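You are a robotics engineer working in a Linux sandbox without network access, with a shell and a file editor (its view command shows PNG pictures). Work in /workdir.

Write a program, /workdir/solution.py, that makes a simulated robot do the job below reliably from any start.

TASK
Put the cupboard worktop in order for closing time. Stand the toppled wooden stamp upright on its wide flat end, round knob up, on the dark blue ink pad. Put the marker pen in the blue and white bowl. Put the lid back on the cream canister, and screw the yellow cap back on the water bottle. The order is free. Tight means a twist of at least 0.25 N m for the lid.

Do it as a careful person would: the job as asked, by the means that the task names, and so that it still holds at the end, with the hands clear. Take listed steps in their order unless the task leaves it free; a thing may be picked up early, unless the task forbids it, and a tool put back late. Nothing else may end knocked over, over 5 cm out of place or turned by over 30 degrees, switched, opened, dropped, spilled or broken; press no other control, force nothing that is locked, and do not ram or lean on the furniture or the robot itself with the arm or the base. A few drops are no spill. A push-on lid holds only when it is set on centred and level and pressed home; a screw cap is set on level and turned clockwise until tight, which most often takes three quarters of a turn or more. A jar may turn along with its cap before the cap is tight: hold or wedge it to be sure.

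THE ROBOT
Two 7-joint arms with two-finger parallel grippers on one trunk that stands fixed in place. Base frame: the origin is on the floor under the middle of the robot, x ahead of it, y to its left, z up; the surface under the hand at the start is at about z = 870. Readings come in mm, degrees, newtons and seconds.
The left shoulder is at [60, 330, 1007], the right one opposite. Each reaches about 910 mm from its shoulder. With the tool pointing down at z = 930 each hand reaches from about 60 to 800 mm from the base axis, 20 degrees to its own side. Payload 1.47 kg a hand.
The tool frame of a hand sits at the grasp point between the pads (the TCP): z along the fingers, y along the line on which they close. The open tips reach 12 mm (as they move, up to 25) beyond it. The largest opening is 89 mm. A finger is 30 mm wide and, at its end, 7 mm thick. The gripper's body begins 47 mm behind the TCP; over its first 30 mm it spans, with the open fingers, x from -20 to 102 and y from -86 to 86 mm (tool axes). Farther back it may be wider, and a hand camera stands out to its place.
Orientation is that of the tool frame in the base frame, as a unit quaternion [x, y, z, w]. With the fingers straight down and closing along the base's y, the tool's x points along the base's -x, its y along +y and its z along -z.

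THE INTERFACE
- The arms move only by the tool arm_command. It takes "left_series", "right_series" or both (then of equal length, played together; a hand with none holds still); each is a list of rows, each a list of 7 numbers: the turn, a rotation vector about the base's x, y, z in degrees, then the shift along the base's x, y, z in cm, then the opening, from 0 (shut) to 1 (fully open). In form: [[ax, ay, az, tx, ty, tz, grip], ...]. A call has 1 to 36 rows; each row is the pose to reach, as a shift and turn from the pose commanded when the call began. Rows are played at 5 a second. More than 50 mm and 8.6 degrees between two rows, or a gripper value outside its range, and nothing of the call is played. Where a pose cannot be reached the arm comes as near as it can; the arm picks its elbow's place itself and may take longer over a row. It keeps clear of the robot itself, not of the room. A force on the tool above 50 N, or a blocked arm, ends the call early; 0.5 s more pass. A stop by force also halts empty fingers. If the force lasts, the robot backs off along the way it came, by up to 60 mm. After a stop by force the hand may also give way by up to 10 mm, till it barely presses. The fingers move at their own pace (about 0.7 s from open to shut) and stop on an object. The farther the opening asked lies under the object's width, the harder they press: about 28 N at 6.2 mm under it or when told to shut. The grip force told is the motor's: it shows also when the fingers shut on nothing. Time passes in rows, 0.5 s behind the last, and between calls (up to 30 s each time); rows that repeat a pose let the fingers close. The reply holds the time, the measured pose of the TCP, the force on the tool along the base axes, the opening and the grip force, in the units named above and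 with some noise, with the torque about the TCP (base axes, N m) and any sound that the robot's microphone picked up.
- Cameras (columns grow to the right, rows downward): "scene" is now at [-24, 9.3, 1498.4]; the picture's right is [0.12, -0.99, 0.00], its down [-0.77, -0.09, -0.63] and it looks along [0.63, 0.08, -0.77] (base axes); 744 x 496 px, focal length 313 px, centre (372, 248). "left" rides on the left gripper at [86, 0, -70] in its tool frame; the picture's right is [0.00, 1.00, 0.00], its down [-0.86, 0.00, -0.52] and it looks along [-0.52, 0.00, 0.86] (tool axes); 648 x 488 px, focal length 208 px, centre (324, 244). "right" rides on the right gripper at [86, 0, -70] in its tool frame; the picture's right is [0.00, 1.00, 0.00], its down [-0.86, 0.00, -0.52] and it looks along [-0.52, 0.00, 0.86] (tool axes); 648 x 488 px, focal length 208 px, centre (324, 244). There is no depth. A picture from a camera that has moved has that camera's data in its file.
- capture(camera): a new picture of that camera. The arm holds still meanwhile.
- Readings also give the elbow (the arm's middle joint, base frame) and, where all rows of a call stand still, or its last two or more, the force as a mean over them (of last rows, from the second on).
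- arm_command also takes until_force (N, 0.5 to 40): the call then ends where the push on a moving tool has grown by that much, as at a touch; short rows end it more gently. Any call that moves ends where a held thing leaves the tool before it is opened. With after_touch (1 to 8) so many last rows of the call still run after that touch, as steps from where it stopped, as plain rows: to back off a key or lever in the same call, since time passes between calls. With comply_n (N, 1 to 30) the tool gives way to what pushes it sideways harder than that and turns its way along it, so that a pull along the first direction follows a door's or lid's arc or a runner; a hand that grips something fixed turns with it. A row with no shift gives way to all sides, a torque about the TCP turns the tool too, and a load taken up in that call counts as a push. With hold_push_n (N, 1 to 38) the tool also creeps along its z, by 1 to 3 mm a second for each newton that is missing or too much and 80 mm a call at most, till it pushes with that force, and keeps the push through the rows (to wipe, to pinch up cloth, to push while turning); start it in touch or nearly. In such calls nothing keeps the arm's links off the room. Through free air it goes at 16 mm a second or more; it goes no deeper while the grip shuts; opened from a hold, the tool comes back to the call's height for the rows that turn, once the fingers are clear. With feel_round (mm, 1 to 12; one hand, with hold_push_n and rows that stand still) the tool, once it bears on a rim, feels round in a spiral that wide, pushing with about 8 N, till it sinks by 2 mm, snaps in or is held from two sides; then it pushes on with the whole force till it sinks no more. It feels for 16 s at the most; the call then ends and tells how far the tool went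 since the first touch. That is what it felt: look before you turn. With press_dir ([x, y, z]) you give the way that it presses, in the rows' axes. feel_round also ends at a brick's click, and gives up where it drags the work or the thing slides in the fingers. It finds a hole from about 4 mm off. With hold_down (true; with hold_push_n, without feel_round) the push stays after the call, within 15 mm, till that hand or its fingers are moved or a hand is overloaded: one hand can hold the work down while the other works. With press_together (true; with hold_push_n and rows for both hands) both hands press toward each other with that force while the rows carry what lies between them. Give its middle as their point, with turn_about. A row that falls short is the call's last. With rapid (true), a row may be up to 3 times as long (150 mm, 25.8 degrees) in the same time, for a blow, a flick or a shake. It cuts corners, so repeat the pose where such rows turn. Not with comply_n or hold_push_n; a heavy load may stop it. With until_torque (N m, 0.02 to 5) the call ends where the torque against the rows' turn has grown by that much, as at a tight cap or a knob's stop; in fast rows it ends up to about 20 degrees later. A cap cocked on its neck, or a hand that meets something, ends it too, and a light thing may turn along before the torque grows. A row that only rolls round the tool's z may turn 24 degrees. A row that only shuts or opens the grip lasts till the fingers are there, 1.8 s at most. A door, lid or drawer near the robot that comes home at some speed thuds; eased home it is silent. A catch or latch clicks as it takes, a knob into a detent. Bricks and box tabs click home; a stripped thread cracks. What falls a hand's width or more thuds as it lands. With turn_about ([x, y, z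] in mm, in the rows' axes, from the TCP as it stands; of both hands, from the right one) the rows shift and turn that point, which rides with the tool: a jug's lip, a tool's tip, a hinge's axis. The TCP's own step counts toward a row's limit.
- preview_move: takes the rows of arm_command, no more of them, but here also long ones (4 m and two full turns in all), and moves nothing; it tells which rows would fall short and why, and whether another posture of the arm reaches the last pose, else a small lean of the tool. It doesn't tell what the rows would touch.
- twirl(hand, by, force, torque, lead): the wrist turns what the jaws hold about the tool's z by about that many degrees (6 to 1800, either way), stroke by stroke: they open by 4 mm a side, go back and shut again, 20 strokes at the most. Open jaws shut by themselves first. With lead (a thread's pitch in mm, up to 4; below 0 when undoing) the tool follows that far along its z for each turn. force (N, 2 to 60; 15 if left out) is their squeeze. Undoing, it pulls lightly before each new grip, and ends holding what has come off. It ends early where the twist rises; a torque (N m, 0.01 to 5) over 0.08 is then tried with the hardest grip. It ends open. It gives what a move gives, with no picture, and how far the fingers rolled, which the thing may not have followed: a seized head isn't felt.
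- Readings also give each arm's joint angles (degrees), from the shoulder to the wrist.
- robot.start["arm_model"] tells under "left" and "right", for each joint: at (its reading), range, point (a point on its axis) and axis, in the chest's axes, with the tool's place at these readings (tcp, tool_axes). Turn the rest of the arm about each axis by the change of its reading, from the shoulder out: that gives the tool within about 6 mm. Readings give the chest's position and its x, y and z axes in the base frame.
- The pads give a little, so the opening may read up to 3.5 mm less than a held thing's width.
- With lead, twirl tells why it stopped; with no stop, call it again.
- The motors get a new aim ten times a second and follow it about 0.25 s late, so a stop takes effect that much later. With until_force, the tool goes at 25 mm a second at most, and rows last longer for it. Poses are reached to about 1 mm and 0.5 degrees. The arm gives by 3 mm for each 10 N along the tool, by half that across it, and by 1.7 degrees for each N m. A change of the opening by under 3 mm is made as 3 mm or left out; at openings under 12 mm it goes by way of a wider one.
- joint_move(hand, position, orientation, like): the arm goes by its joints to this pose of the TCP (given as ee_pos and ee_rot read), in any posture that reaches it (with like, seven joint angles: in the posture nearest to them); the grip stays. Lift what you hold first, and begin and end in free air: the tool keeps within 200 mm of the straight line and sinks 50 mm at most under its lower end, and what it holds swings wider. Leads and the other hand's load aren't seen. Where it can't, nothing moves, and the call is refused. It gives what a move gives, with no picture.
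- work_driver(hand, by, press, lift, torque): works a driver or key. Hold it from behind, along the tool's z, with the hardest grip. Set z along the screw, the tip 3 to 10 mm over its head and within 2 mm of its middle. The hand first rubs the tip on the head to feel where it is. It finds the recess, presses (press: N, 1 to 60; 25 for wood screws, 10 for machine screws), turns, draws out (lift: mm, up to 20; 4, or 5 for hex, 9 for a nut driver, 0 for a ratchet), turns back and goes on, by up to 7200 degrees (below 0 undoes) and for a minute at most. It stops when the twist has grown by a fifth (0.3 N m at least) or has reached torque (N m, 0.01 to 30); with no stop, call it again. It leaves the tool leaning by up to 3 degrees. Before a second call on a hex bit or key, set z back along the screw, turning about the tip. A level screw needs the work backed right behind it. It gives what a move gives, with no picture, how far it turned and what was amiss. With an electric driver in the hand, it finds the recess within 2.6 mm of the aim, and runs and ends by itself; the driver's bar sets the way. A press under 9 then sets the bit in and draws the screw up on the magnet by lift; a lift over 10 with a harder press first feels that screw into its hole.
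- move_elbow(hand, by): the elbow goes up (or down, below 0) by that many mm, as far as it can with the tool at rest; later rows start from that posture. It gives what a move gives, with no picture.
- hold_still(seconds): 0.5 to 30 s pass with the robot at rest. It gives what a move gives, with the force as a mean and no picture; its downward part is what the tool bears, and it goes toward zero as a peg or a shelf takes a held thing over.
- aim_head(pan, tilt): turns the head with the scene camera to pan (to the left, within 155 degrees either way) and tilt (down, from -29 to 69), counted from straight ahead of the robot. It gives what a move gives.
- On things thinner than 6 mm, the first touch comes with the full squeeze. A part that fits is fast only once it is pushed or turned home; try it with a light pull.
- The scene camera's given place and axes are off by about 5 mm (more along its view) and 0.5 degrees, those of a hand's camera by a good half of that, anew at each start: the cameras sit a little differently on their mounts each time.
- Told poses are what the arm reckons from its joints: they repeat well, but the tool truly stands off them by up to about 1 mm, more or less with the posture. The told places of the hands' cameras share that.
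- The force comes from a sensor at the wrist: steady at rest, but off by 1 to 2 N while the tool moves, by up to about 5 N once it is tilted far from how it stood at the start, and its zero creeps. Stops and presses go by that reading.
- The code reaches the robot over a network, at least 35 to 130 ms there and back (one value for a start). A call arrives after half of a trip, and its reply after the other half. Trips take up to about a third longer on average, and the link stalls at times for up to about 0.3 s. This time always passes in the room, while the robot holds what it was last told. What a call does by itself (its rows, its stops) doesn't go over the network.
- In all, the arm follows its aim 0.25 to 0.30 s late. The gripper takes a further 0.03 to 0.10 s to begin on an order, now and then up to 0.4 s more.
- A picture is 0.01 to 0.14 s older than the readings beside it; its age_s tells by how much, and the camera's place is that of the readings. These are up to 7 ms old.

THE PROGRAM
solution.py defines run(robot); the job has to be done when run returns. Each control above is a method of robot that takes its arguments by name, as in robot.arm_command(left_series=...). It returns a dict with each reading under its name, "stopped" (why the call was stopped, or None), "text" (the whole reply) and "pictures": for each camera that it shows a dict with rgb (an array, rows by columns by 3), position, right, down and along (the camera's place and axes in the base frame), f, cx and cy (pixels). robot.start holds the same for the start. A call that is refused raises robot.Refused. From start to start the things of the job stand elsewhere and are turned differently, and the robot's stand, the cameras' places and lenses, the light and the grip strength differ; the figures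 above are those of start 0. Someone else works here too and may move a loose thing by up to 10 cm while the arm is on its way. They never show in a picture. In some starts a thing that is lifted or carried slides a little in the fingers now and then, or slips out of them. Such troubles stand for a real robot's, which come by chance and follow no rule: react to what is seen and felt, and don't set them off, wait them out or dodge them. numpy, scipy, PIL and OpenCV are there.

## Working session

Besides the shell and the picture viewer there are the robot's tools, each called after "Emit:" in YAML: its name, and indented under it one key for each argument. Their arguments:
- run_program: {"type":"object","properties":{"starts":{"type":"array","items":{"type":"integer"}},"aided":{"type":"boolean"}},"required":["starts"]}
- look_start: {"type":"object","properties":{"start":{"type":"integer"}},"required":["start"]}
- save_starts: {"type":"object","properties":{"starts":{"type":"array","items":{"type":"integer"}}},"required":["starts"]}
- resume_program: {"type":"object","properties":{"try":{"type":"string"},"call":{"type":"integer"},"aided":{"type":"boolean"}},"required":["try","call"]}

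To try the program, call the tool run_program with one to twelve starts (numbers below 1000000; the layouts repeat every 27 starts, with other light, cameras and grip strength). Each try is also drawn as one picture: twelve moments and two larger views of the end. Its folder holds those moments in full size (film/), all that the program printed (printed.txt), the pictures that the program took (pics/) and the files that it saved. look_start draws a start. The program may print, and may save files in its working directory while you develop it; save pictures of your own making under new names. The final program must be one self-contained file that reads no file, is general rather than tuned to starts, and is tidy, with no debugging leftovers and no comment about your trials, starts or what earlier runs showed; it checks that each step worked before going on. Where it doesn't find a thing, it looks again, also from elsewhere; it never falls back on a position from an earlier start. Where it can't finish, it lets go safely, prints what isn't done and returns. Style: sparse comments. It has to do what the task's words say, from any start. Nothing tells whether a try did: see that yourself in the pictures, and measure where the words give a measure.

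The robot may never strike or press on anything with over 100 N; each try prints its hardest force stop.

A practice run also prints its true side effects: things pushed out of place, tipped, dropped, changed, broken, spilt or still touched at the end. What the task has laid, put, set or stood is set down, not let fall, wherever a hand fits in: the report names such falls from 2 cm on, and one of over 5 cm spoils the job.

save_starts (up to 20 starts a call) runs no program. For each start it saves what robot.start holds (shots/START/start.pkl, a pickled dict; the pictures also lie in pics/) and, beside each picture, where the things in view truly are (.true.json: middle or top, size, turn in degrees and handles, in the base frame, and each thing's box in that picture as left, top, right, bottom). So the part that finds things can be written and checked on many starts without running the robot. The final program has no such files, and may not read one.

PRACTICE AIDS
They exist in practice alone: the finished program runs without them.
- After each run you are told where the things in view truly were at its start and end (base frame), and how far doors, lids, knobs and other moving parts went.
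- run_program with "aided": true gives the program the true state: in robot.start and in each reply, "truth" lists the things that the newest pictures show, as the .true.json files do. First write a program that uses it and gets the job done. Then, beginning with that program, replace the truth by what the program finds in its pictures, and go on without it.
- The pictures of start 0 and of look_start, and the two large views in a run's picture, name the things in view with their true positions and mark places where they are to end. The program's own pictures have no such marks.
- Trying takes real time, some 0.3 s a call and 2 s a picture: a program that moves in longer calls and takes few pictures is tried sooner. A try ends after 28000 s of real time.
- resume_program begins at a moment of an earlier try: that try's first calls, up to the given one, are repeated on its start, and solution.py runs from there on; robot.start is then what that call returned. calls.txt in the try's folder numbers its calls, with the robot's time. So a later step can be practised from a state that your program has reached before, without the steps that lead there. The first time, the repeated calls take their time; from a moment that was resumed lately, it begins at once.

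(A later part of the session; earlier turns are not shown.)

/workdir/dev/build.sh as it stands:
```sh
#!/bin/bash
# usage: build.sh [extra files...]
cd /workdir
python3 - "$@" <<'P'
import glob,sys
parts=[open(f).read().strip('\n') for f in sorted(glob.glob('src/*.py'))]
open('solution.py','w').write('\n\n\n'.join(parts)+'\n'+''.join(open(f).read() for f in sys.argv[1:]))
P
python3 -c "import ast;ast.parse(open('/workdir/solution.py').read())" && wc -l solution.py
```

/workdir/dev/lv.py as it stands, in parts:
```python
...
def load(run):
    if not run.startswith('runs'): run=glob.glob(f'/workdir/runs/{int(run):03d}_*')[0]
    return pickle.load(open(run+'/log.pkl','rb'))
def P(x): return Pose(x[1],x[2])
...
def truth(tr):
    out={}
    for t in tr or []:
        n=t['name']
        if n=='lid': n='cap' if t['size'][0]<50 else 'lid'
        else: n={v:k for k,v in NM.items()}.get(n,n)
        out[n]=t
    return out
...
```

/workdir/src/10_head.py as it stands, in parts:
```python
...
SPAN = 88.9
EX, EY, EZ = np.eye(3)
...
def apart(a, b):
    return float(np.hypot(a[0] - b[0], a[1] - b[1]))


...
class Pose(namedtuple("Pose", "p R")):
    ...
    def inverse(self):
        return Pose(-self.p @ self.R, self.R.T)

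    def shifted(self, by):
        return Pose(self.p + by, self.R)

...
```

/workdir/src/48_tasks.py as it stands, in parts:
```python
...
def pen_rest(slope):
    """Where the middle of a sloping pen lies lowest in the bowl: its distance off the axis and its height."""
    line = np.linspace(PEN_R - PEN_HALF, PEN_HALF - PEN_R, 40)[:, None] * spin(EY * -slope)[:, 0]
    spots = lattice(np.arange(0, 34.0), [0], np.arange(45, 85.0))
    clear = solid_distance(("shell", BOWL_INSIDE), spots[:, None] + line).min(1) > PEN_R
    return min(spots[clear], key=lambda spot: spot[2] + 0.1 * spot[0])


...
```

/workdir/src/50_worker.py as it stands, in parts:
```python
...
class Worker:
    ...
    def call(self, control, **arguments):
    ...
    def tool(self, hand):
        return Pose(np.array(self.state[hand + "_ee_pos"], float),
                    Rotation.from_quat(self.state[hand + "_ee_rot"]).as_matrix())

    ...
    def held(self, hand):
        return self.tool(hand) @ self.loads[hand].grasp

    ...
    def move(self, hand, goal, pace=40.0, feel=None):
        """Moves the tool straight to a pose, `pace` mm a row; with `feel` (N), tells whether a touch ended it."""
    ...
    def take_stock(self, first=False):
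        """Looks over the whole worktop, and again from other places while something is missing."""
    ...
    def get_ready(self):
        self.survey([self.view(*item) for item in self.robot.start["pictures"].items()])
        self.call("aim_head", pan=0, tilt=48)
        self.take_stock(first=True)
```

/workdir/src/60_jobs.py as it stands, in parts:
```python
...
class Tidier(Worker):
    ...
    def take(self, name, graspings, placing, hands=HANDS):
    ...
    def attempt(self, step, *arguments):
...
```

View /workdir/runs/024_start4/film.png

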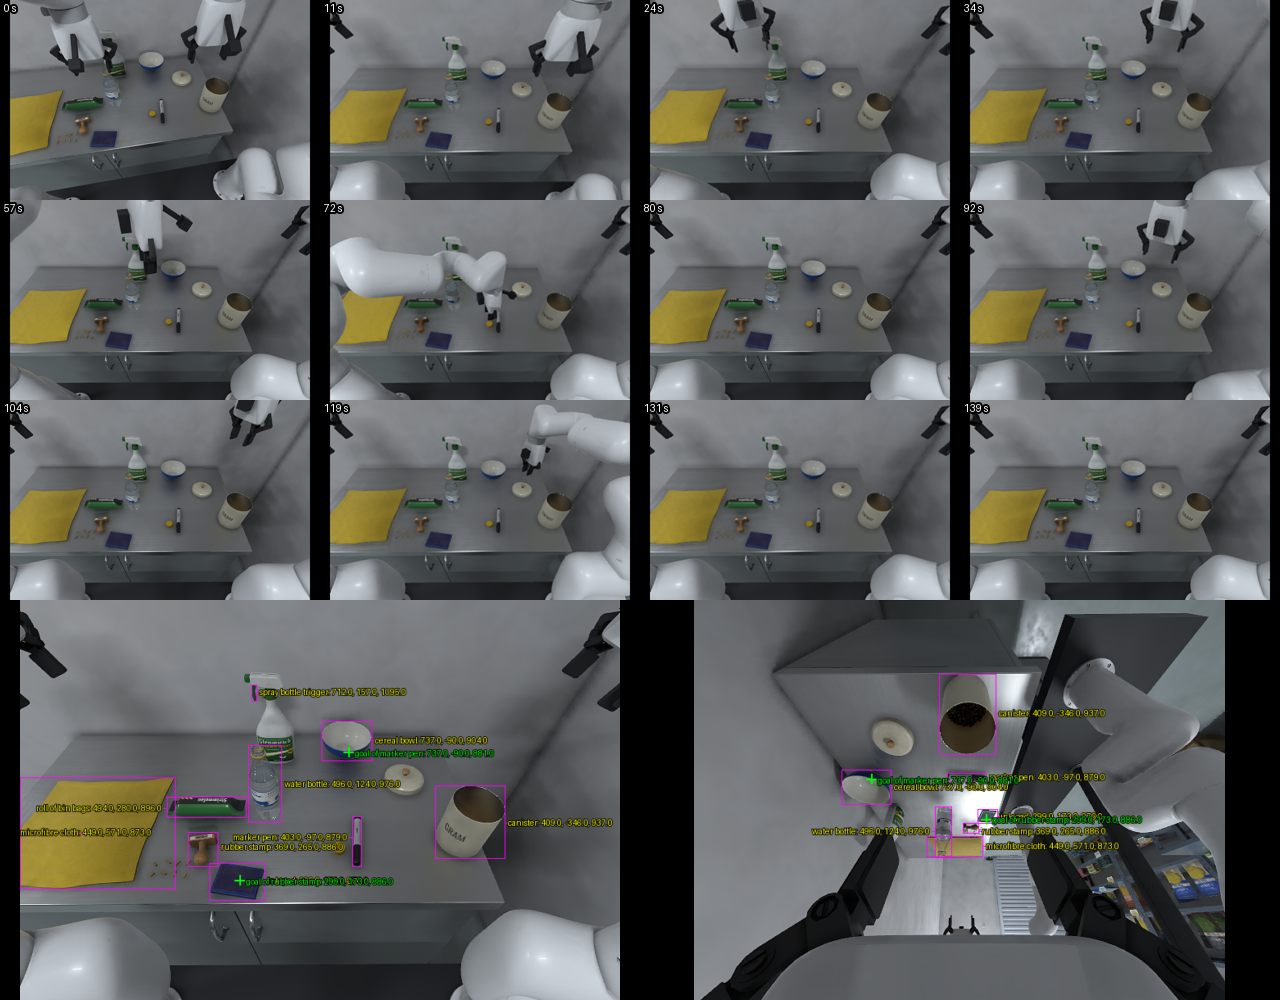

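```bash
cd /workdir && cat > dev/x5.py <<'E'

def _real_run(robot):
    t=Tidier(robot); t.get_ready()
    def tr(name):
        for e in reversed(_LOG):
            if e["kind"]=="call":
                got=[(x["centre"],x.get("tilt")) for x in e["reply"].get("truth") or [] if x["name"]=="lid" and (x["size"][0]<50)==(name=="cap")]
                if got: return got
    for name,gr,pl,hs in (("lid",taking_lid,lidding,(180,180)),("cap",taking_cap,capping,(130,130,200,270,270))):
        for i,h in enumerate(hs):
            try:
                hand=t.take(name,[gr],partial(laying_out,spots=t.spots))
            except Trouble as e:
                print(name,"trouble",e); t.attempt(t.recover); break
            t.move(hand,t.tool(hand).shifted(EZ*(h-35)),25); p=t.held(hand).p; ld=t.loads.pop(hand)
            d=(i%2)*np.array([0,1.0,0])*2.5*np.sign(-p[1])
            rows=[[0,0,0,*map(float,d*k),0.0 if k<2 else (ld.width+6)/SPAN] for k in range(1,6)]
            t.call("arm_command",**{hand+"_series":rows}); t.aims[hand]=t.tool(hand); t.grips[hand]=ld.width+6
            t.take_stock(); now=tr(name); print(name,h,p.round(),now,name in t.at and t.at[name].p.round(),flush=True)
            if now[0][1]>20 or name not in t.at: break
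E
dev/build.sh dev/log.py dev/x5.py
```

```text
1811 solution.py
```

Emit:
run_program:
  starts: [1,4,13]
  aided: true

```text
start 1: the program ran to its end; ended at 487 s after 214 calls; force stops 0; side effects: water/cap was dropped, not set down; gram tin/cap was dropped, not set down; picture: runs/025_start1/film.png
truly, at the start (base frame, mm): rubber stamp middle [427.0, 271.0, 886.0], turned 96.0 degrees; ink pad middle [398.0, 192.0, 876.0], turned -51.0 degrees; water bottle middle [599.0, 122.0, 976.0], turned -177.0 degrees; canister middle [497.0, -316.0, 937.0], turned 73.0 degrees; marker pen middle [558.0, -110.0, 879.0], turned -89.0 degrees; cereal bowl middle [761.0, -56.0, 904.0], turned 26.0 degrees; lid middle [466.0, -50.0, 876.0], turned 90.0 degrees
truly, at the end (base frame, mm): rubber stamp middle [427.0, 271.0, 886.0], turned 96.0 degrees; ink pad middle [398.0, 192.0, 876.0], turned -51.0 degrees; water bottle middle [599.0, 122.0, 976.0], turned -177.0 degrees; canister middle [497.0, -316.0, 937.0], turned 73.0 degrees; marker pen middle [558.0, -110.0, 879.0], turned -89.0 degrees; cereal bowl middle [761.0, -56.0, 904.0], turned 26.0 degrees; sev crumb middle [393.0, 320.0, 872.0], turned 149.0 degrees; roll of bin bags middle [544.0, 280.0, 896.0], turned 90.0 degrees; microfibre cloth middle [499.0, 571.0, 873.0], its own corners [[673.0, 411.0, 873.0], [658.0, 734.0, 873.0], [335.0, 725.0, 874.0], [350.0, 402.0, 873.0]], 100% lying open
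truly, parts that move: spray bottle trigger turns from 0 (shut) to 20 (open) degrees: -0 at the start, -0 to -0 on the way, -0 at the end; right store cupboard door turns from 0 (shut) to 108 (open) degrees: 0 at the start, 0 to 0 on the way, 0 at the end
lid 180 [ 686. -249. 1051.] [([682.0, -256.0, 892.0], 0)] [ 681. -253.  870.]
lid 180 [ 681. -255. 1050.] [([680.0, -230.0, 892.0], 0)] [ 679. -227.  870.]
cap 130 [ 465.  -49. 1000.] [([464.0, -51.0, 876.0], 0)] [464. -50. 870.]
cap 130 [ 465.  -52. 1001.] [([466.0, -7.0, 876.0], 0)] [465.  -5. 870.]
cap 200 [ 466.   -6. 1069.] [([466.0, -6.0, 876.0], 0)] [465.  -4. 870.]
cap 270 [ 464.   -5. 1142.] [([465.0, 49.0, 876.0], 0)] [465.  51. 870.]
cap 270 [ 464.   50. 1141.] [([468.0, 66.0, 876.0], 0)] [467.  67. 870.]

start 4: the program ran to its end; ended at 470 s after 211 calls; force stops 0; side effects: water/cap was dropped, not set down; gram tin/cap was dropped, not set down; picture: runs/025_start4/film.png
truly, at the start (base frame, mm): rubber stamp middle [369.0, 265.0, 886.0], turned 100.0 degrees; ink pad middle [299.0, 173.0, 876.0], turned 81.0 degrees; water bottle middle [496.0, 124.0, 976.0], turned -143.0 degrees; canister middle [409.0, -346.0, 937.0], turned -142.0 degrees; marker pen middle [403.0, -97.0, 879.0], turned 174.0 degrees; cereal bowl middle [737.0, -90.0, 904.0], turned -79.0 degrees; spray bottle trigger middle [712.0, 157.0, 1095.0], turned to -0.0 degrees (shut 0.0, open 20.0); roll of bin bags middle [494.0, 280.0, 896.0], turned 90.0 degrees; lid middle [392.0, -50.0, 876.0], turned 90.0 degrees; sev crumb middle [343.0, 320.0, 872.0], turned 149.0 degrees; sev crumb middle [319.0, 318.0, 872.0], turned 180.0 degrees; sev crumb middle [320.0, 343.0, 872.0], turned -114.0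 degrees; spray bottle middle [712.0, 121.0, 1005.0], turned -90.0 degrees; lid middle [612.0, -250.0, 892.0], turned 90.0 degrees
truly, at the end (base frame, mm): rubber stamp middle [369.0, 265.0, 886.0], turned 100.0 degrees; ink pad middle [299.0, 173.0, 876.0], turned 81.0 degrees; water bottle middle [496.0, 124.0, 976.0], turned -143.0 degrees; canister middle [409.0, -346.0, 937.0], turned -142.0 degrees; marker pen middle [403.0, -97.0, 879.0], turned 174.0 degrees; cereal bowl middle [737.0, -90.0, 904.0], turned -79.0 degrees; roll of bin bags middle [494.0, 280.0, 896.0], turned 90.0 degrees; microfibre cloth middle [449.0, 571.0, 873.0], its own corners [[623.0, 411.0, 873.0], [608.0, 734.0, 873.0], [285.0, 725.0, 874.0], [300.0, 402.0, 873.0]], 100% lying open; spray bottle trigger middle [712.0, 157.0, 1095.0], turned to -0.0 degrees (shut 0.0, open 20.0)
truly, parts that move: spray bottle trigger turns from 0 (shut) to 20 (open) degrees: -0 at the start, -0 to -0 on the way, -0 at the end; right store cupboard door turns from 0 (shut) to 108 (open) degrees: 0 at the start, 0 to 0 on the way, 0 at the end
lid 180 [ 611. -249. 1050.] [([605.0, -255.0, 892.0], 0)] [ 604. -254.  870.]
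lid 180 [ 604. -255. 1050.] [([608.0, -204.0, 892.0], 0)] [ 609. -203.  870.]
cap 130 [ 392.  -51. 1001.] [([392.0, -51.0, 876.0], 0)] [394. -50. 870.]
cap 130 [ 390.  -50. 1001.] [([391.0, -1.0, 876.0], 0)] [392.  -0. 870.]
cap 200 [ 389.   -2. 1069.] [([389.0, -1.0, 876.0], 0)] [390.   0. 870.]
cap 270 [ 389.   -3. 1139.] [([390.0, 45.0, 876.0], 0)] [391.  46. 870.]
cap 270 [ 390.   43. 1140.] [([389.0, 44.0, 876.0], 0)] [391.  45. 870.]

start 13: the program ran to its end; ended at 277 s after 127 calls; force stops 0; side effects: water/cap was dropped, not set down; gram tin/cap was dropped, not set down; picture: runs/025_start13/film.png
truly, at the start (base frame, mm): rubber stamp middle [419.0, 215.0, 886.0], turned 100.0 degrees; ink pad middle [410.0, 81.0, 876.0], turned 91.0 degrees; water bottle middle [578.0, -11.0, 976.0], turned -115.0 degrees; canister middle [447.0, -387.0, 937.0], turned 88.0 degrees; marker pen middle [452.0, -168.0, 879.0], turned 93.0 degrees; cereal bowl middle [726.0, -62.0, 904.0], turned 9.0 degrees; lid middle [400.0, -14.0, 876.0], turned 90.0 degrees; spray bottle trigger middle [720.0, 192.0, 1095.0], turned to -0.0 degrees (shut 0.0, open 20.0); roll of bin bags middle [544.0, 230.0, 896.0], turned 90.0 degrees
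truly, at the end (base frame, mm): rubber stamp middle [419.0, 215.0, 886.0], turned 100.0 degrees; ink pad middle [410.0, 81.0, 876.0], turned 91.0 degrees; water bottle middle [578.0, -11.0, 976.0], turned -115.0 degrees; canister middle [447.0, -387.0, 937.0], turned 88.0 degrees; marker pen middle [452.0, -168.0, 879.0], turned 93.0 degrees; cereal bowl middle [726.0, -62.0, 904.0], turned 9.0 degrees; spray bottle trigger middle [720.0, 192.0, 1095.0], turned to -0.0 degrees (shut 0.0, open 20.0); microfibre cloth middle [499.0, 521.0, 873.0], its own corners [[673.0, 361.0, 873.0], [658.0, 684.0, 873.0], [335.0, 675.0, 874.0], [350.0, 352.0, 873.0]], 100% lying open; roll of bin bags middle [544.0, 230.0, 896.0], turned 90.0 degrees
truly, parts that move: spray bottle trigger turns from 0 (shut) to 20 (open) degrees: -0 at the start, -0 to -0 on the way, -0 at the end; right store cupboard door turns from 0 (shut) to 108 (open) degrees: 0 at the start, 0 to 0 on the way, 0 at the end
lid 180 [ 619. -213. 1050.] [([620.0, -214.0, 892.0], 0)] [ 619. -213.  870.]
lid 180 [ 619. -213. 1050.] [([620.0, -164.0, 892.0], 0)] [ 619. -163.  870.]
cap 130 [ 399.  -14. 1001.] [([400.0, -15.0, 876.0], 0)] [400. -15. 870.]
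cap 130 [ 400.  -15. 1000.] [([399.0, -22.0, 876.0], 180)] [399. -22. 870.]
```

```bash
cd /workdir && dev/build.sh dev/log.py && python3 -m pyflakes solution.py 2>/dev/null | head
```

```text
1791 solution.py
```

Emit:
run_program:
  starts: [5,9,10,15,16,17,18,19,20,22,23,25]
  aided: true

```text
start 5: the program ran to its end; ended at 517 s after 254 calls; force stops 0; side effects: none; picture: runs/026_start5/film.png
truly, at the start (base frame, mm): rubber stamp middle [369.0, 315.0, 886.0], turned 100.0 degrees; ink pad middle [359.0, 210.0, 876.0], turned 96.0 degrees; water bottle middle [520.0, 66.0, 976.0], turned -118.0 degrees; canister middle [427.0, -253.0, 937.0], turned 131.0 degrees; marker pen middle [274.0, -32.0, 879.0], turned -73.0 degrees; cereal bowl middle [696.0, 52.0, 904.0], turned 121.0 degrees; spray bottle trigger middle [670.0, 271.0, 1095.0], turned to -0.0 degrees (shut 0.0, open 20.0); lid middle [350.0, 64.0, 876.0], turned 90.0 degrees; roll of bin bags middle [494.0, 330.0, 896.0], turned 90.0 degrees; sev crumb middle [319.0, 368.0, 872.0], turned 180.0 degrees; sev crumb middle [343.0, 370.0, 872.0], turned 149.0 degrees; spray bottle middle [670.0, 235.0, 1005.0], turned -90.0 degrees; sev crumb middle [316.0, 417.0, 872.0], turned 147.0 degrees; lid middle [570.0, -136.0, 892.0], turned 90.0 degrees
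truly, at the end (base frame, mm): rubber stamp middle [363.0, 218.0, 922.0], turned 6.0 degrees; ink pad middle [362.0, 218.0, 876.0], turned 96.0 degrees; water bottle middle [520.0, 66.0, 976.0], turned -118.0 degrees; canister middle [427.0, -253.0, 937.0], turned 131.0 degrees; marker pen middle [707.0, 73.0, 918.0], turned -119.0 degrees; cereal bowl middle [696.0, 52.0, 904.0], turned 121.0 degrees; lid middle [427.0, -253.0, 1013.0], turned 75.0 degrees; spray bottle trigger middle [670.0, 271.0, 1095.0], turned to -0.0 degrees (shut 0.0, open 20.0); roll of bin bags middle [494.0, 330.0, 896.0], turned 90.0 degrees; sev crumb middle [343.0, 370.0, 872.0], turned 149.0 degrees; lid middle [520.0, 66.0, 1080.0], turned -175.0 degrees; spray bottle middle [670.0, 235.0, 1005.0], turned -90.0 degrees; microfibre cloth middle [449.0, 621.0, 873.0], its own corners [[623.0, 461.0, 873.0], [608.0, 784.0, 873.0], [285.0, 775.0, 874.0], [300.0, 452.0, 873.0]], 100% lying open
truly, parts that move: spray bottle trigger turns from 0 (shut) to 20 (open) degrees: -0 at the start, -0 to -0 on the way, -0 at the end; right store cupboard door turns from 0 (shut) to 108 (open) degrees: 0 at the start, 0 to 0 on the way, 0 at the end
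cap the twist at the wrist rose to the torque asked for 259.0
lid 120.8 ['snap']
Trouble: the pen slipped out of the fingers.
pen 74
Trouble: the stamp slipped out of the fingers.
Trouble: no free way to the pad.
stamp [ 0.2 -1.1 13. ]

start 9: the program ran to its end; ended at 319 s after 161 calls; force stops 0; side effects: none; picture: runs/026_start9/film.png
truly, at the start (base frame, mm): rubber stamp middle [464.0, 308.0, 886.0], turned 28.0 degrees; ink pad middle [400.0, 198.0, 876.0], turned 45.0 degrees; water bottle middle [547.0, 75.0, 976.0], turned 55.0 degrees; canister middle [358.0, -178.0, 937.0], turned -165.0 degrees; marker pen middle [361.0, -94.0, 879.0], turned -1.0 degrees; cereal bowl middle [803.0, -69.0, 904.0], turned -18.0 degrees; lid middle [400.0, 0.0, 876.0], turned 90.0 degrees
truly, at the end (base frame, mm): rubber stamp middle [399.0, 197.0, 922.0], turned -175.0 degrees; ink pad middle [400.0, 198.0, 876.0], turned 45.0 degrees; water bottle middle [547.0, 75.0, 976.0], turned 55.0 degrees; canister middle [358.0, -178.0, 937.0], turned -165.0 degrees; marker pen middle [801.0, -69.0, 933.0], turned -150.0 degrees; cereal bowl middle [803.0, -69.0, 904.0], turned -18.0 degrees; lid middle [358.0, -179.0, 1012.0], turned 105.0 degrees; spray bottle trigger middle [720.0, 207.0, 1095.0], turned to -0.0 degrees (shut 0.0, open 20.0); lid middle [547.0, 75.0, 1080.0], turned 166.0 degrees; roll of bin bags middle [544.0, 280.0, 896.0], turned 90.0 degrees; microfibre cloth middle [499.0, 571.0, 873.0], its own corners [[673.0, 411.0, 873.0], [658.0, 734.0, 873.0], [335.0, 725.0, 874.0], [350.0, 402.0, 873.0]], 100% lying open
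truly, parts that move: spray bottle trigger turns from 0 (shut) to 20 (open) degrees: -0 at the start, -0 to -0 on the way, -0 at the end; right store cupboard door turns from 0 (shut) to 108 (open) degrees: 0 at the start, 0 to 0 on the way, 0 at the end
cap the twist at the wrist rose to the torque asked for 260.0
lid 120.2 ['snap']
pen 193
stamp [-0.9 -0.8 13. ]

start 10: the program ran to its end; ended at 321 s after 159 calls; force stops 0; side effects: none; picture: runs/026_start10/film.png
truly, at the start (base frame, mm): rubber stamp middle [319.0, 215.0, 886.0], turned 100.0 degrees; ink pad middle [303.0, -7.0, 876.0], turned -93.0 degrees; water bottle middle [498.0, 7.0, 976.0], turned -40.0 degrees; canister middle [333.0, -329.0, 937.0], turned -159.0 degrees; marker pen middle [452.0, -98.0, 879.0], turned 34.0 degrees; cereal bowl middle [672.0, -125.0, 904.0], turned 83.0 degrees; spray bottle trigger middle [670.0, 107.0, 1095.0], turned to -0.0 degrees (shut 0.0, open 20.0); roll of bin bags middle [444.0, 230.0, 896.0], turned 90.0 degrees; sev crumb middle [296.0, 244.0, 872.0], turned 157.0 degrees; spray bottle middle [670.0, 71.0, 1005.0], turned -90.0 degrees; lid middle [350.0, -100.0, 876.0], turned 90.0 degrees; sev crumb middle [264.0, 244.0, 872.0], turned 168.0 degrees; sev crumb middle [294.0, 270.0, 872.0], turned 149.0 degrees; sev crumb middle [270.0, 267.0, 872.0], turned 180.0 degrees; sev crumb middle [299.0, 291.0, 872.0], turned -117.0 degrees; sev crumb middle [270.0, 293.0, 872.0], turned -114.0 degrees
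truly, at the end (base frame, mm): rubber stamp middle [304.0, -9.0, 922.0], turned 47.0 degrees; ink pad middle [303.0, -7.0, 876.0], turned -93.0 degrees; water bottle middle [497.0, 6.0, 976.0], turned -35.0 degrees; canister middle [333.0, -329.0, 937.0], turned -159.0 degrees; marker pen middle [683.0, -106.0, 919.0], turned 62.0 degrees; cereal bowl middle [672.0, -125.0, 904.0], turned 83.0 degrees; lid middle [333.0, -329.0, 1013.0], turned 75.0 degrees; microfibre cloth middle [399.0, 521.0, 873.0], its own corners [[573.0, 360.0, 873.0], [558.0, 684.0, 873.0], [235.0, 675.0, 874.0], [250.0, 352.0, 873.0]], 100% lying open; roll of bin bags middle [444.0, 230.0, 896.0], turned 90.0 degrees; spray bottle trigger middle [670.0, 107.0, 1095.0], turned to -0.0 degrees (shut 0.0, open 20.0)
truly, parts that move: spray bottle trigger turns from 0 (shut) to 20 (open) degrees: -0 at the start, -0 to -0 on the way, -0 at the end; right store cupboard door turns from 0 (shut) to 108 (open) degrees: 0 at the start, 0 to 0 on the way, 0 at the end
cap the twist at the wrist rose to the torque asked for 242.0
lid 119.9 ['snap']
pen 140
stamp [-1.3 -0.7 13. ]

start 15: the program ran to its end; ended at 324 s after 159 calls; force stops 0; side effects: none; picture: runs/026_start15/film.png
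truly, at the start (base frame, mm): rubber stamp middle [369.0, 315.0, 886.0], turned 100.0 degrees; ink pad middle [312.0, -1.0, 876.0], turned 82.0 degrees; water bottle middle [422.0, 143.0, 976.0], turned 80.0 degrees; canister middle [441.0, -248.0, 937.0], turned -49.0 degrees; marker pen middle [299.0, -169.0, 879.0], turned 118.0 degrees; cereal bowl middle [747.0, -10.0, 904.0], turned 122.0 degrees; lid middle [383.0, 0.0, 876.0], turned 90.0 degrees; spray bottle trigger middle [703.0, 207.0, 1095.0], turned to -0.0 degrees (shut 0.0, open 20.0)
truly, at the end (base frame, mm): rubber stamp middle [311.0, 1.0, 922.0], turned 82.0 degrees; ink pad middle [312.0, -1.0, 876.0], turned 82.0 degrees; water bottle middle [422.0, 143.0, 976.0], turned 80.0 degrees; canister middle [442.0, -248.0, 937.0], turned -49.0 degrees; marker pen middle [760.0, -28.0, 919.0], turned 121.0 degrees; cereal bowl middle [747.0, -10.0, 904.0], turned 122.0 degrees; lid middle [442.0, -248.0, 1013.0], turned 90.0 degrees; lid middle [422.0, 143.0, 1080.0], turned -71.0 degrees; roll of bin bags middle [494.0, 330.0, 896.0], turned 90.0 degrees; spray bottle trigger middle [703.0, 207.0, 1095.0], turned to -0.0 degrees (shut 0.0, open 20.0); sev crumb middle [343.0, 370.0, 872.0], turned 149.0 degrees; sev crumb middle [320.0, 393.0, 872.0], turned -114.0 degrees; microfibre cloth middle [449.0, 621.0, 873.0], its own corners [[623.0, 461.0, 873.0], [608.0, 784.0, 873.0], [285.0, 775.0, 874.0], [300.0, 452.0, 873.0]], 100% lying open
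truly, parts that move: spray bottle trigger turns from 0 (shut) to 20 (open) degrees: -0 at the start, -0 to -0 on the way, -0 at the end; right store cupboard door turns from 0 (shut) to 108 (open) degrees: 0 at the start, 0 to 0 on the way, 0 at the end
cap the twist at the wrist rose to the torque asked for 263.0
lid 121.0 ['snap']
pen 92
stamp [ 2.2  0.8 13. ]

start 16: the program ran to its end; ended at 305 s after 154 calls; force stops 0; side effects: none; picture: runs/026_start16/film.png
truly, at the start (base frame, mm): rubber stamp middle [360.0, 277.0, 886.0], turned 102.0 degrees; ink pad middle [373.0, 204.0, 876.0], turned -46.0 degrees; water bottle middle [368.0, -99.0, 976.0], turned 132.0 degrees; canister middle [330.0, -330.0, 937.0], turned 33.0 degrees; marker pen middle [435.0, 40.0, 879.0], turned -94.0 degrees; cereal bowl middle [661.0, 14.0, 904.0], turned -46.0 degrees; spray bottle trigger middle [670.0, 228.0, 1095.0], turned to -0.0 degrees (shut 0.0, open 20.0); lid middle [350.0, 22.0, 876.0], turned 90.0 degrees; roll of bin bags middle [494.0, 280.0, 896.0], turned 90.0 degrees; spray bottle middle [670.0, 192.0, 1005.0], turned -90.0 degrees; lid middle [570.0, -178.0, 892.0], turned 90.0 degrees
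truly, at the end (base frame, mm): rubber stamp middle [373.0, 204.0, 922.0], turned -166.0 degrees; ink pad middle [373.0, 204.0, 876.0], turned -46.0 degrees; water bottle middle [368.0, -97.0, 976.0], turned 128.0 degrees; canister middle [330.0, -330.0, 937.0], turned 33.0 degrees; marker pen middle [667.0, 3.0, 924.0], turned -60.0 degrees; cereal bowl middle [661.0, 14.0, 904.0], turned -46.0 degrees; lid middle [330.0, -330.0, 1013.0], turned 60.0 degrees; spray bottle trigger middle [670.0, 228.0, 1095.0], turned to -0.0 degrees (shut 0.0, open 20.0); lid middle [368.0, -97.0, 1080.0], turned 150.0 degrees; roll of bin bags middle [494.0, 280.0, 896.0], turned 90.0 degrees; microfibre cloth middle [449.0, 571.0, 873.0], its own corners [[623.0, 411.0, 873.0], [608.0, 734.0, 873.0], [285.0, 725.0, 874.0], [300.0, 402.0, 873.0]], 100% lying open
truly, parts that move: spray bottle trigger turns from 0 (shut) to 20 (open) degrees: -0 at the start, -0 to -0 on the way, -0 at the end; right store cupboard door turns from 0 (shut) to 108 (open) degrees: 0 at the start, 0 to 0 on the way, 0 at the end
cap the twist at the wrist rose to the torque asked for 252.0
lid 120.8 ['snap']
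pen 103
stamp [-1.  -1.5 13. ]

start 17: the program ran to its end; ended at 339 s after 160 calls; force stops 0; side effects: none; picture: runs/026_start17/film.png
truly, at the start (base frame, mm): rubber stamp middle [369.0, 265.0, 886.0], turned 100.0 degrees; ink pad middle [550.0, 82.0, 876.0], turned -28.0 degrees; water bottle middle [411.0, 49.0, 976.0], turned 150.0 degrees; canister middle [388.0, -318.0, 937.0], turned -122.0 degrees; marker pen middle [531.0, -102.0, 879.0], turned 5.0 degrees; cereal bowl middle [732.0, -134.0, 904.0], turned -58.0 degrees; spray bottle trigger middle [670.0, 77.0, 1095.0], turned to -0.0 degrees (shut 0.0, open 20.0); spray bottle middle [670.0, 41.0, 1005.0], turned -90.0 degrees; lid middle [350.0, -130.0, 876.0], turned 90.0 degrees; roll of bin bags middle [494.0, 280.0, 896.0], turned 90.0 degrees; sev crumb middle [344.0, 320.0, 872.0], turned 149.0 degrees; sev crumb middle [320.0, 317.0, 872.0], turned 180.0 degrees
truly, at the end (base frame, mm): rubber stamp middle [551.0, 83.0, 922.0], turned -8.0 degrees; ink pad middle [550.0, 82.0, 876.0], turned -28.0 degrees; water bottle middle [411.0, 49.0, 976.0], turned 151.0 degrees; canister middle [389.0, -318.0, 937.0], turned -122.0 degrees; marker pen middle [744.0, -115.0, 919.0], turned 62.0 degrees; cereal bowl middle [732.0, -134.0, 904.0], turned -58.0 degrees; lid middle [389.0, -318.0, 1013.0], turned 105.0 degrees; roll of bin bags middle [494.0, 280.0, 896.0], turned 90.0 degrees; lid middle [411.0, 49.0, 1080.0], turned 173.0 degrees; microfibre cloth middle [449.0, 571.0, 873.0], its own corners [[623.0, 410.0, 873.0], [608.0, 734.0, 873.0], [285.0, 725.0, 874.0], [300.0, 402.0, 873.0]], 100% lying open
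truly, parts that move: spray bottle trigger turns from 0 (shut) to 20 (open) degrees: -0 at the start, -0 to -0 on the way, -0 at the end; right store cupboard door turns from 0 (shut) to 108 (open) degrees: 0 at the start, 0 to 0 on the way, 0 at the end
cap the twist at the wrist rose to the torque asked for 265.0
lid 120.7 ['snap', 'pop', 'snap']
pen 125
stamp [-0.7 -1.2 13. ]

start 18: the program ran to its end; ended at 312 s after 157 calls; force stops 0; side effects: none; picture: runs/026_start18/film.png
truly, at the start (base frame, mm): rubber stamp middle [369.0, 265.0, 886.0], turned 100.0 degrees; ink pad middle [390.0, 148.0, 876.0], turned 100.0 degrees; water bottle middle [480.0, -26.0, 976.0], turned 159.0 degrees; canister middle [413.0, -316.0, 937.0], turned -159.0 degrees; marker pen middle [298.0, -117.0, 879.0], turned -52.0 degrees; cereal bowl middle [725.0, -70.0, 904.0], turned -4.0 degrees; spray bottle trigger middle [670.0, 207.0, 1095.0], turned to -0.0 degrees (shut 0.0, open 20.0); lid middle [350.0, 0.0, 876.0], turned 90.0 degrees; roll of bin bags middle [494.0, 280.0, 896.0], turned 90.0 degrees; spray bottle middle [670.0, 171.0, 1005.0], turned -90.0 degrees; sev crumb middle [343.0, 320.0, 872.0], turned 149.0 degrees
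truly, at the end (base frame, mm): rubber stamp middle [390.0, 148.0, 922.0], turned -20.0 degrees; ink pad middle [390.0, 148.0, 876.0], turned 100.0 degrees; water bottle middle [480.0, -25.0, 976.0], turned 157.0 degrees; canister middle [414.0, -316.0, 937.0], turned -159.0 degrees; marker pen middle [733.0, -58.0, 923.0], turned 58.0 degrees; cereal bowl middle [725.0, -70.0, 904.0], turned -4.0 degrees; lid middle [413.0, -316.0, 1014.0], turned 75.0 degrees; spray bottle trigger middle [670.0, 207.0, 1095.0], turned to -0.0 degrees (shut 0.0, open 20.0); roll of bin bags middle [494.0, 280.0, 896.0], turned 90.0 degrees; microfibre cloth middle [449.0, 571.0, 873.0], its own corners [[623.0, 411.0, 873.0], [608.0, 734.0, 873.0], [285.0, 725.0, 874.0], [300.0, 402.0, 873.0]], 100% lying open; lid middle [480.0, -25.0, 1080.0], turned -143.0 degrees
truly, parts that move: spray bottle trigger turns from 0 (shut) to 20 (open) degrees: -0 at the start, -0 to -0 on the way, -0 at the end; right store cupboard door turns from 0 (shut) to 108 (open) degrees: 0 at the start, 0 to 0 on the way, 0 at the end
cap the twist at the wrist rose to the torque asked for 264.0
lid 121.8 ['snap']
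pen 151
stamp [ 0.1  0.1 13. ]

start 19: the program ran to its end; ended at 503 s after 245 calls; force stops 0; side effects: none; picture: runs/026_start19/film.png
truly, at the start (base frame, mm): rubber stamp middle [319.0, 265.0, 886.0], turned 100.0 degrees; ink pad middle [560.0, 180.0, 876.0], turned -60.0 degrees; water bottle middle [401.0, 120.0, 976.0], turned -96.0 degrees; canister middle [282.0, -247.0, 937.0], turned 117.0 degrees; marker pen middle [469.0, -231.0, 879.0], turned -168.0 degrees; cereal bowl middle [564.0, -39.0, 904.0], turned -65.0 degrees; lid middle [394.0, -50.0, 876.0], turned 90.0 degrees; roll of bin bags middle [444.0, 280.0, 896.0], turned 90.0 degrees; sev crumb middle [294.0, 320.0, 872.0], turned 149.0 degrees; sev crumb middle [270.0, 317.0, 872.0], turned 180.0 degrees; spray bottle trigger middle [714.0, 157.0, 1095.0], turned to -0.0 degrees (shut 0.0, open 20.0)
truly, at the end (base frame, mm): rubber stamp middle [560.0, 181.0, 922.0], turned 170.0 degrees; ink pad middle [560.0, 180.0, 876.0], turned -61.0 degrees; water bottle middle [400.0, 120.0, 976.0], turned -96.0 degrees; canister middle [282.0, -247.0, 937.0], turned 117.0 degrees; marker pen middle [583.0, -26.0, 919.0], turned -148.0 degrees; cereal bowl middle [564.0, -39.0, 904.0], turned -65.0 degrees; lid middle [282.0, -247.0, 1012.0], turned 90.0 degrees; lid middle [400.0, 120.0, 1080.0], turned -8.0 degrees; roll of bin bags middle [444.0, 280.0, 896.0], turned 90.0 degrees; microfibre cloth middle [399.0, 571.0, 873.0], its own corners [[573.0, 410.0, 873.0], [558.0, 734.0, 873.0], [235.0, 725.0, 874.0], [250.0, 402.0, 873.0]], 100% lying open; spray bottle trigger middle [714.0, 157.0, 1095.0], turned to -0.0 degrees (shut 0.0, open 20.0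)
truly, parts that move: spray bottle trigger turns from 0 (shut) to 20 (open) degrees: -0 at the start, -0 to -0 on the way, -0 at the end; right store cupboard door turns from 0 (shut) to 108 (open) degrees: 0 at the start, 0 to 0 on the way, 0 at the end
Trouble: the bottle is not where it was.
cap the twist at the wrist rose to the torque asked for 263.0
lid 120.1 ['snap']
pen 75
Trouble: the fingers did not get round the stamp.
stamp [ 1.5  0.5 13. ]

start 20: the program ran to its end; ended at 338 s after 162 calls; force stops 0; side effects: none; picture: runs/026_start20/film.png
truly, at the start (base frame, mm): rubber stamp middle [419.0, 315.0, 886.0], turned 100.0 degrees; ink pad middle [352.0, 197.0, 876.0], turned -45.0 degrees; water bottle middle [461.0, 36.0, 976.0], turned 128.0 degrees; canister middle [413.0, -200.0, 937.0], turned -90.0 degrees; marker pen middle [323.0, -192.0, 879.0], turned 78.0 degrees; cereal bowl middle [804.0, -52.0, 904.0], turned 131.0 degrees; spray bottle trigger middle [673.0, 207.0, 1095.0], turned to -0.0 degrees (shut 0.0, open 20.0); lid middle [353.0, 0.0, 876.0], turned 90.0 degrees; spray bottle middle [673.0, 171.0, 1005.0], turned -90.0 degrees; roll of bin bags middle [544.0, 330.0, 896.0], turned 90.0 degrees; lid middle [573.0, -200.0, 892.0], turned 90.0 degrees
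truly, at the end (base frame, mm): rubber stamp middle [354.0, 198.0, 922.0], turned -55.0 degrees; ink pad middle [352.0, 197.0, 876.0], turned -45.0 degrees; water bottle middle [461.0, 36.0, 976.0], turned 125.0 degrees; canister middle [413.0, -199.0, 937.0], turned -90.0 degrees; marker pen middle [818.0, -35.0, 919.0], turned 49.0 degrees; cereal bowl middle [804.0, -51.0, 904.0], turned 130.0 degrees; lid middle [414.0, -199.0, 1012.0], turned 90.0 degrees; spray bottle trigger middle [673.0, 207.0, 1095.0], turned to -0.0 degrees (shut 0.0, open 20.0); roll of bin bags middle [544.0, 330.0, 896.0], turned 90.0 degrees; lid middle [461.0, 36.0, 1080.0], turned -56.0 degrees
truly, parts that move: spray bottle trigger turns from 0 (shut) to 20 (open) degrees: -0 at the start, -0 to -0 on the way, -0 at the end; right store cupboard door turns from 0 (shut) to 108 (open) degrees: 0 at the start, 0 to 0 on the way, 0 at the end
cap the twist at the wrist rose to the torque asked for 243.0
lid 120.9 ['snap']
pen 70
stamp [-0.6 -2.4 13. ]

start 22: the program ran to its end; ended at 325 s after 161 calls; force stops 0; side effects: none; picture: runs/026_start22/film.png
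truly, at the start (base frame, mm): rubber stamp middle [421.0, 328.0, 886.0], turned 81.0 degrees; ink pad middle [322.0, 280.0, 876.0], turned 176.0 degrees; water bottle middle [495.0, 67.0, 976.0], turned -85.0 degrees; canister middle [435.0, -260.0, 937.0], turned 80.0 degrees; marker pen middle [356.0, -121.0, 879.0], turned -21.0 degrees; cereal bowl middle [716.0, -56.0, 904.0], turned -43.0 degrees; spray bottle trigger middle [670.0, 166.0, 1095.0], turned to -0.0 degrees (shut 0.0, open 20.0); lid middle [350.0, -41.0, 876.0], turned 90.0 degrees; spray bottle middle [670.0, 130.0, 1005.0], turned -90.0 degrees; roll of bin bags middle [494.0, 330.0, 896.0], turned 90.0 degrees; lid middle [570.0, -241.0, 892.0], turned 90.0 degrees; sev crumb middle [343.0, 370.0, 872.0], turned 149.0 degrees; sev crumb middle [319.0, 368.0, 872.0], turned 180.0 degrees
truly, at the end (base frame, mm): rubber stamp middle [325.0, 280.0, 922.0], turned -14.0 degrees; ink pad middle [322.0, 280.0, 876.0], turned 176.0 degrees; water bottle middle [495.0, 67.0, 976.0], turned -84.0 degrees; canister middle [436.0, -259.0, 937.0], turned 80.0 degrees; marker pen middle [730.0, -38.0, 919.0], turned 57.0 degrees; cereal bowl middle [716.0, -56.0, 904.0], turned -43.0 degrees; lid middle [436.0, -259.0, 1014.0], turned 91.0 degrees; roll of bin bags middle [494.0, 330.0, 896.0], turned 90.0 degrees; spray bottle trigger middle [670.0, 166.0, 1095.0], turned to -0.0 degrees (shut 0.0, open 20.0); lid middle [495.0, 67.0, 1080.0], turned 169.0 degrees; microfibre cloth middle [449.0, 621.0, 873.0], its own corners [[623.0, 461.0, 873.0], [608.0, 784.0, 873.0], [285.0, 775.0, 874.0], [300.0, 452.0, 873.0]], 100% lying open
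truly, parts that move: spray bottle trigger turns from 0 (shut) to 20 (open) degrees: -0 at the start, -0 to -0 on the way, -0 at the end; right store cupboard door turns from 0 (shut) to 108 (open) degrees: 0 at the start, 0 to 0 on the way, 0 at the end
cap the twist at the wrist rose to the torque asked for 259.0
lid 122.1 ['snap']
pen 133
stamp [ 1.5 -0.3 13. ]

start 23: the program ran to its end; ended at 299 s after 155 calls; force stops 0; side effects: none; picture: runs/026_start23/film.png
truly, at the start (base frame, mm): rubber stamp middle [367.0, 316.0, 886.0], turned 96.0 degrees; ink pad middle [372.0, 247.0, 876.0], turned 163.0 degrees; water bottle middle [555.0, 4.0, 976.0], turned -162.0 degrees; canister middle [441.0, -121.0, 937.0], turned -18.0 degrees; marker pen middle [345.0, -189.0, 879.0], turned 95.0 degrees; cereal bowl middle [722.0, -5.0, 904.0], turned 157.0 degrees; lid middle [394.0, 0.0, 876.0], turned 90.0 degrees; spray bottle trigger middle [714.0, 207.0, 1095.0], turned to -0.0 degrees (shut 0.0, open 20.0); roll of bin bags middle [494.0, 330.0, 896.0], turned 90.0 degrees; spray bottle middle [714.0, 171.0, 1005.0], turned -90.0 degrees
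truly, at the end (base frame, mm): rubber stamp middle [372.0, 246.0, 922.0], turned -167.0 degrees; ink pad middle [372.0, 247.0, 876.0], turned 163.0 degrees; water bottle middle [554.0, 5.0, 976.0], turned -165.0 degrees; canister middle [441.0, -121.0, 937.0], turned -18.0 degrees; marker pen middle [735.0, 13.0, 919.0], turned 57.0 degrees; cereal bowl middle [722.0, -5.0, 904.0], turned 157.0 degrees; roll of bin bags middle [494.0, 330.0, 896.0], turned 90.0 degrees; lid middle [441.0, -121.0, 1014.0], turned 105.0 degrees; spray bottle trigger middle [714.0, 207.0, 1095.0], turned to -0.0 degrees (shut 0.0, open 20.0); microfibre cloth middle [449.0, 621.0, 873.0], its own corners [[623.0, 460.0, 873.0], [608.0, 784.0, 873.0], [285.0, 775.0, 874.0], [300.0, 452.0, 873.0]], 100% lying open
truly, parts that move: spray bottle trigger turns from 0 (shut) to 20 (open) degrees: -0 at the start, -0 to -0 on the way, -0 at the end; right store cupboard door turns from 0 (shut) to 108 (open) degrees: 0 at the start, 0 to 0 on the way, 0 at the end
cap the twist at the wrist rose to the torque asked for 253.0
lid 121.8 ['snap']
pen 55
stamp [-1.7  0.6 13. ]

start 25: the program ran to its end; ended at 414 s after 202 calls; force stops 0; side effects: none; picture: runs/026_start25/film.png
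truly, at the start (base frame, mm): rubber stamp middle [419.0, 215.0, 886.0], turned 100.0 degrees; ink pad middle [372.0, 102.0, 876.0], turned 65.0 degrees; water bottle middle [591.0, 75.0, 976.0], turned 33.0 degrees; canister middle [455.0, -398.0, 937.0], turned -112.0 degrees; marker pen middle [406.0, -95.0, 879.0], turned 179.0 degrees; cereal bowl middle [763.0, -53.0, 904.0], turned -89.0 degrees; lid middle [400.0, -17.0, 876.0], turned 90.0 degrees; spray bottle trigger middle [720.0, 189.0, 1095.0], turned to -0.0 degrees (shut 0.0, open 20.0); roll of bin bags middle [544.0, 230.0, 896.0], turned 90.0 degrees; spray bottle middle [720.0, 153.0, 1005.0], turned -90.0 degrees
truly, at the end (base frame, mm): rubber stamp middle [370.0, 104.0, 922.0], turned 45.0 degrees; ink pad middle [372.0, 102.0, 876.0], turned 65.0 degrees; water bottle middle [590.0, 76.0, 976.0], turned 33.0 degrees; canister middle [457.0, -399.0, 937.0], turned -112.0 degrees; marker pen middle [765.0, -54.0, 935.0], turned 120.0 degrees; cereal bowl middle [763.0, -53.0, 904.0], turned -89.0 degrees; lid middle [457.0, -399.0, 1013.0], turned 90.0 degrees; spray bottle trigger middle [720.0, 189.0, 1095.0], turned to -0.0 degrees (shut 0.0, open 20.0); microfibre cloth middle [499.0, 521.0, 873.0], its own corners [[673.0, 360.0, 873.0], [658.0, 684.0, 873.0], [335.0, 675.0, 874.0], [350.0, 352.0, 873.0]], 100% lying open; lid middle [590.0, 76.0, 1080.0], turned -97.0 degrees; roll of bin bags middle [544.0, 230.0, 896.0], turned 90.0 degrees
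truly, parts that move: spray bottle trigger turns from 0 (shut) to 20 (open) degrees: -0 at the start, -0 to -0 on the way, -0 at the end; right store cupboard door turns from 0 (shut) to 108 (open) degrees: 0 at the start, 0 to 0 on the way, 0 at the end
Trouble: the cap slipped out of the fingers.
cap the twist at the wrist rose to the torque asked for 240.0
lid 120.8 ['snap']
pen 40
stamp [ 0.9  3.  13. ]
```

```bash
cd /workdir && cat > dev/pr.py <<'E'
import sys,os; sys.path.insert(0,'/workdir/dev')
from rs import *
for run in sorted(glob.glob('runs/0*')):
    if not os.path.exists(run+'/log.pkl') or int(run.split('/')[-1][:3])<int(sys.argv[1]): continue
    L=load(run); last=None; o=None
    for i,e in enumerate(L):
        if e['kind']=='call':
            T=truth(e['reply'].get('truth'))
            if 'pen' in T: last=T['pen']; 
            if 'bowl' in T: bowl=T['bowl']
        if e['kind']=='out' and e['fn']=='confirm' and e['args'][1]=='bowl':
            c=[x for x in L[:i] if x['kind']=='call']; h=e['args'][0]; s=c[-1]['state']
            tool=Pose(np.array(s[h+'_ee_pos']),Rotation.from_quat(s[h+'_ee_rot']).as_matrix()); pen=tool@P(e['loads'][h][2])
            o=f"{run[5:]:14s} model slope {np.degrees(np.arcsin(pen.R[2,0])):5.1f} z {pen.p[2]:.0f} true tilt {last.get('tilt')} z {last['centre'][2]} off {apart(last['centre'],bowl['centre']):.0f} touch {bool(c[-2]['reply']['stopped'])} tool lean {180-tool.lean:.0f} grasp x {P(e['loads'][h][2]).inverse()(EZ*18)[0]:.0f}"
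    if o: print(o,'-> z',last['centre'][2],'tilt',last.get('tilt'),'off %.0f'%apart(last['centre'],bowl['centre']))
print({s:pen_rest(s) for s in (8,14,20,25,30,35,40)})
E
python3 dev/pr.py 21
```

```text
021_start1     model slope  29.6 z 923 true tilt 59 z 923.0 off 23 touch False tool lean 29 grasp x -0 -> z 918.0 tilt 58 off 22
021_start11    model slope  30.1 z 924 true tilt 30 z 924.0 off 22 touch False tool lean 30 grasp x -0 -> z 919.0 tilt 31 off 22
021_start12    model slope  -8.1 z 939 true tilt 15 z 929.0 off 5 touch True tool lean 16 grasp x -16 -> z 929.0 tilt 15 off 5
021_start13    model slope -30.1 z 923 true tilt 29 z 923.0 off 22 touch False tool lean 29 grasp x 0 -> z 919.0 tilt 31 off 22
021_start14    model slope -20.2 z 927 true tilt 28 z 927.0 off 7 touch False tool lean 20 grasp x -14 -> z 919.0 tilt 35 off 23
021_start4     model slope  19.7 z 928 true tilt 20 z 929.0 off 12 touch False tool lean 20 grasp x -0 -> z 919.0 tilt 31 off 24
021_start6     model slope  20.4 z 928 true tilt 19 z 927.0 off 9 touch False tool lean 19 grasp x -22 -> z 919.0 tilt 31 off 22
021_start7     model slope -20.2 z 928 true tilt 20 z 928.0 off 10 touch False tool lean 20 grasp x 0 -> z 919.0 tilt 32 off 24
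026_start10    model slope  20.0 z 928 true tilt 21 z 928.0 off 9 touch False tool lean 21 grasp x -23 -> z 919.0 tilt 31 off 22
026_start15    model slope -20.2 z 928 true tilt 28 z 928.0 off 9 touch False tool lean 28 grasp x -0 -> z 919.0 tilt 34 off 22
026_start16    model slope  20.3 z 928 true tilt 21 z 928.0 off 12 touch False tool lean 21 grasp x 0 -> z 924.0 tilt 22 off 13
026_start17    model slope  20.1 z 928 true tilt 20 z 927.0 off 9 touch False tool lean 20 grasp x -1 -> z 919.0 tilt 31 off 22
026_start18    model slope  19.8 z 928 true tilt 19 z 927.0 off 8 touch False tool lean 20 grasp x 0 -> z 923.0 tilt 23 off 14
026_start19    model slope -20.2 z 928 true tilt 20 z 928.0 off 9 touch False tool lean 20 grasp x -0 -> z 919.0 tilt 32 off 23
026_start20    model slope   8.3 z 932 true tilt 9 z 935.0 off 6 touch False tool lean 23 grasp x -36 -> z 919.0 tilt 33 off 21
026_start22    model slope  20.0 z 930 true tilt 29 z 927.0 off 13 touch False tool lean 29 grasp x 2 -> z 919.0 tilt 33 off 23
026_start23    model slope  20.0 z 928 true tilt 21 z 929.0 off 13 touch False tool lean 21 grasp x -21 -> z 919.0 tilt 32 off 22
026_start25    model slope  -7.9 z 934 true tilt 22 z 934.0 off 2 touch True tool lean 21 grasp x 1 -> z 935.0 tilt 22 off 2
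026_start5     model slope -20.2 z 928 true tilt 39 z 927.0 off 9 touch False tool lean 20 grasp x 0 -> z 918.0 tilt 48 off 24
026_start9     model slope   7.9 z 934 true tilt 8 z 933.0 off 2 touch True tool lean 22 grasp x 37 -> z 933.0 tilt 9 off 2
{8: array([ 3.,  0., 57.]), 14: array([ 6.,  0., 57.]), 20: array([10.,  0., 55.]), 25: array([16.,  0., 53.]), 30: array([24.,  0., 51.]), 35: array([22.,  0., 55.]), 40: array([19.,  0., 59.])}
```

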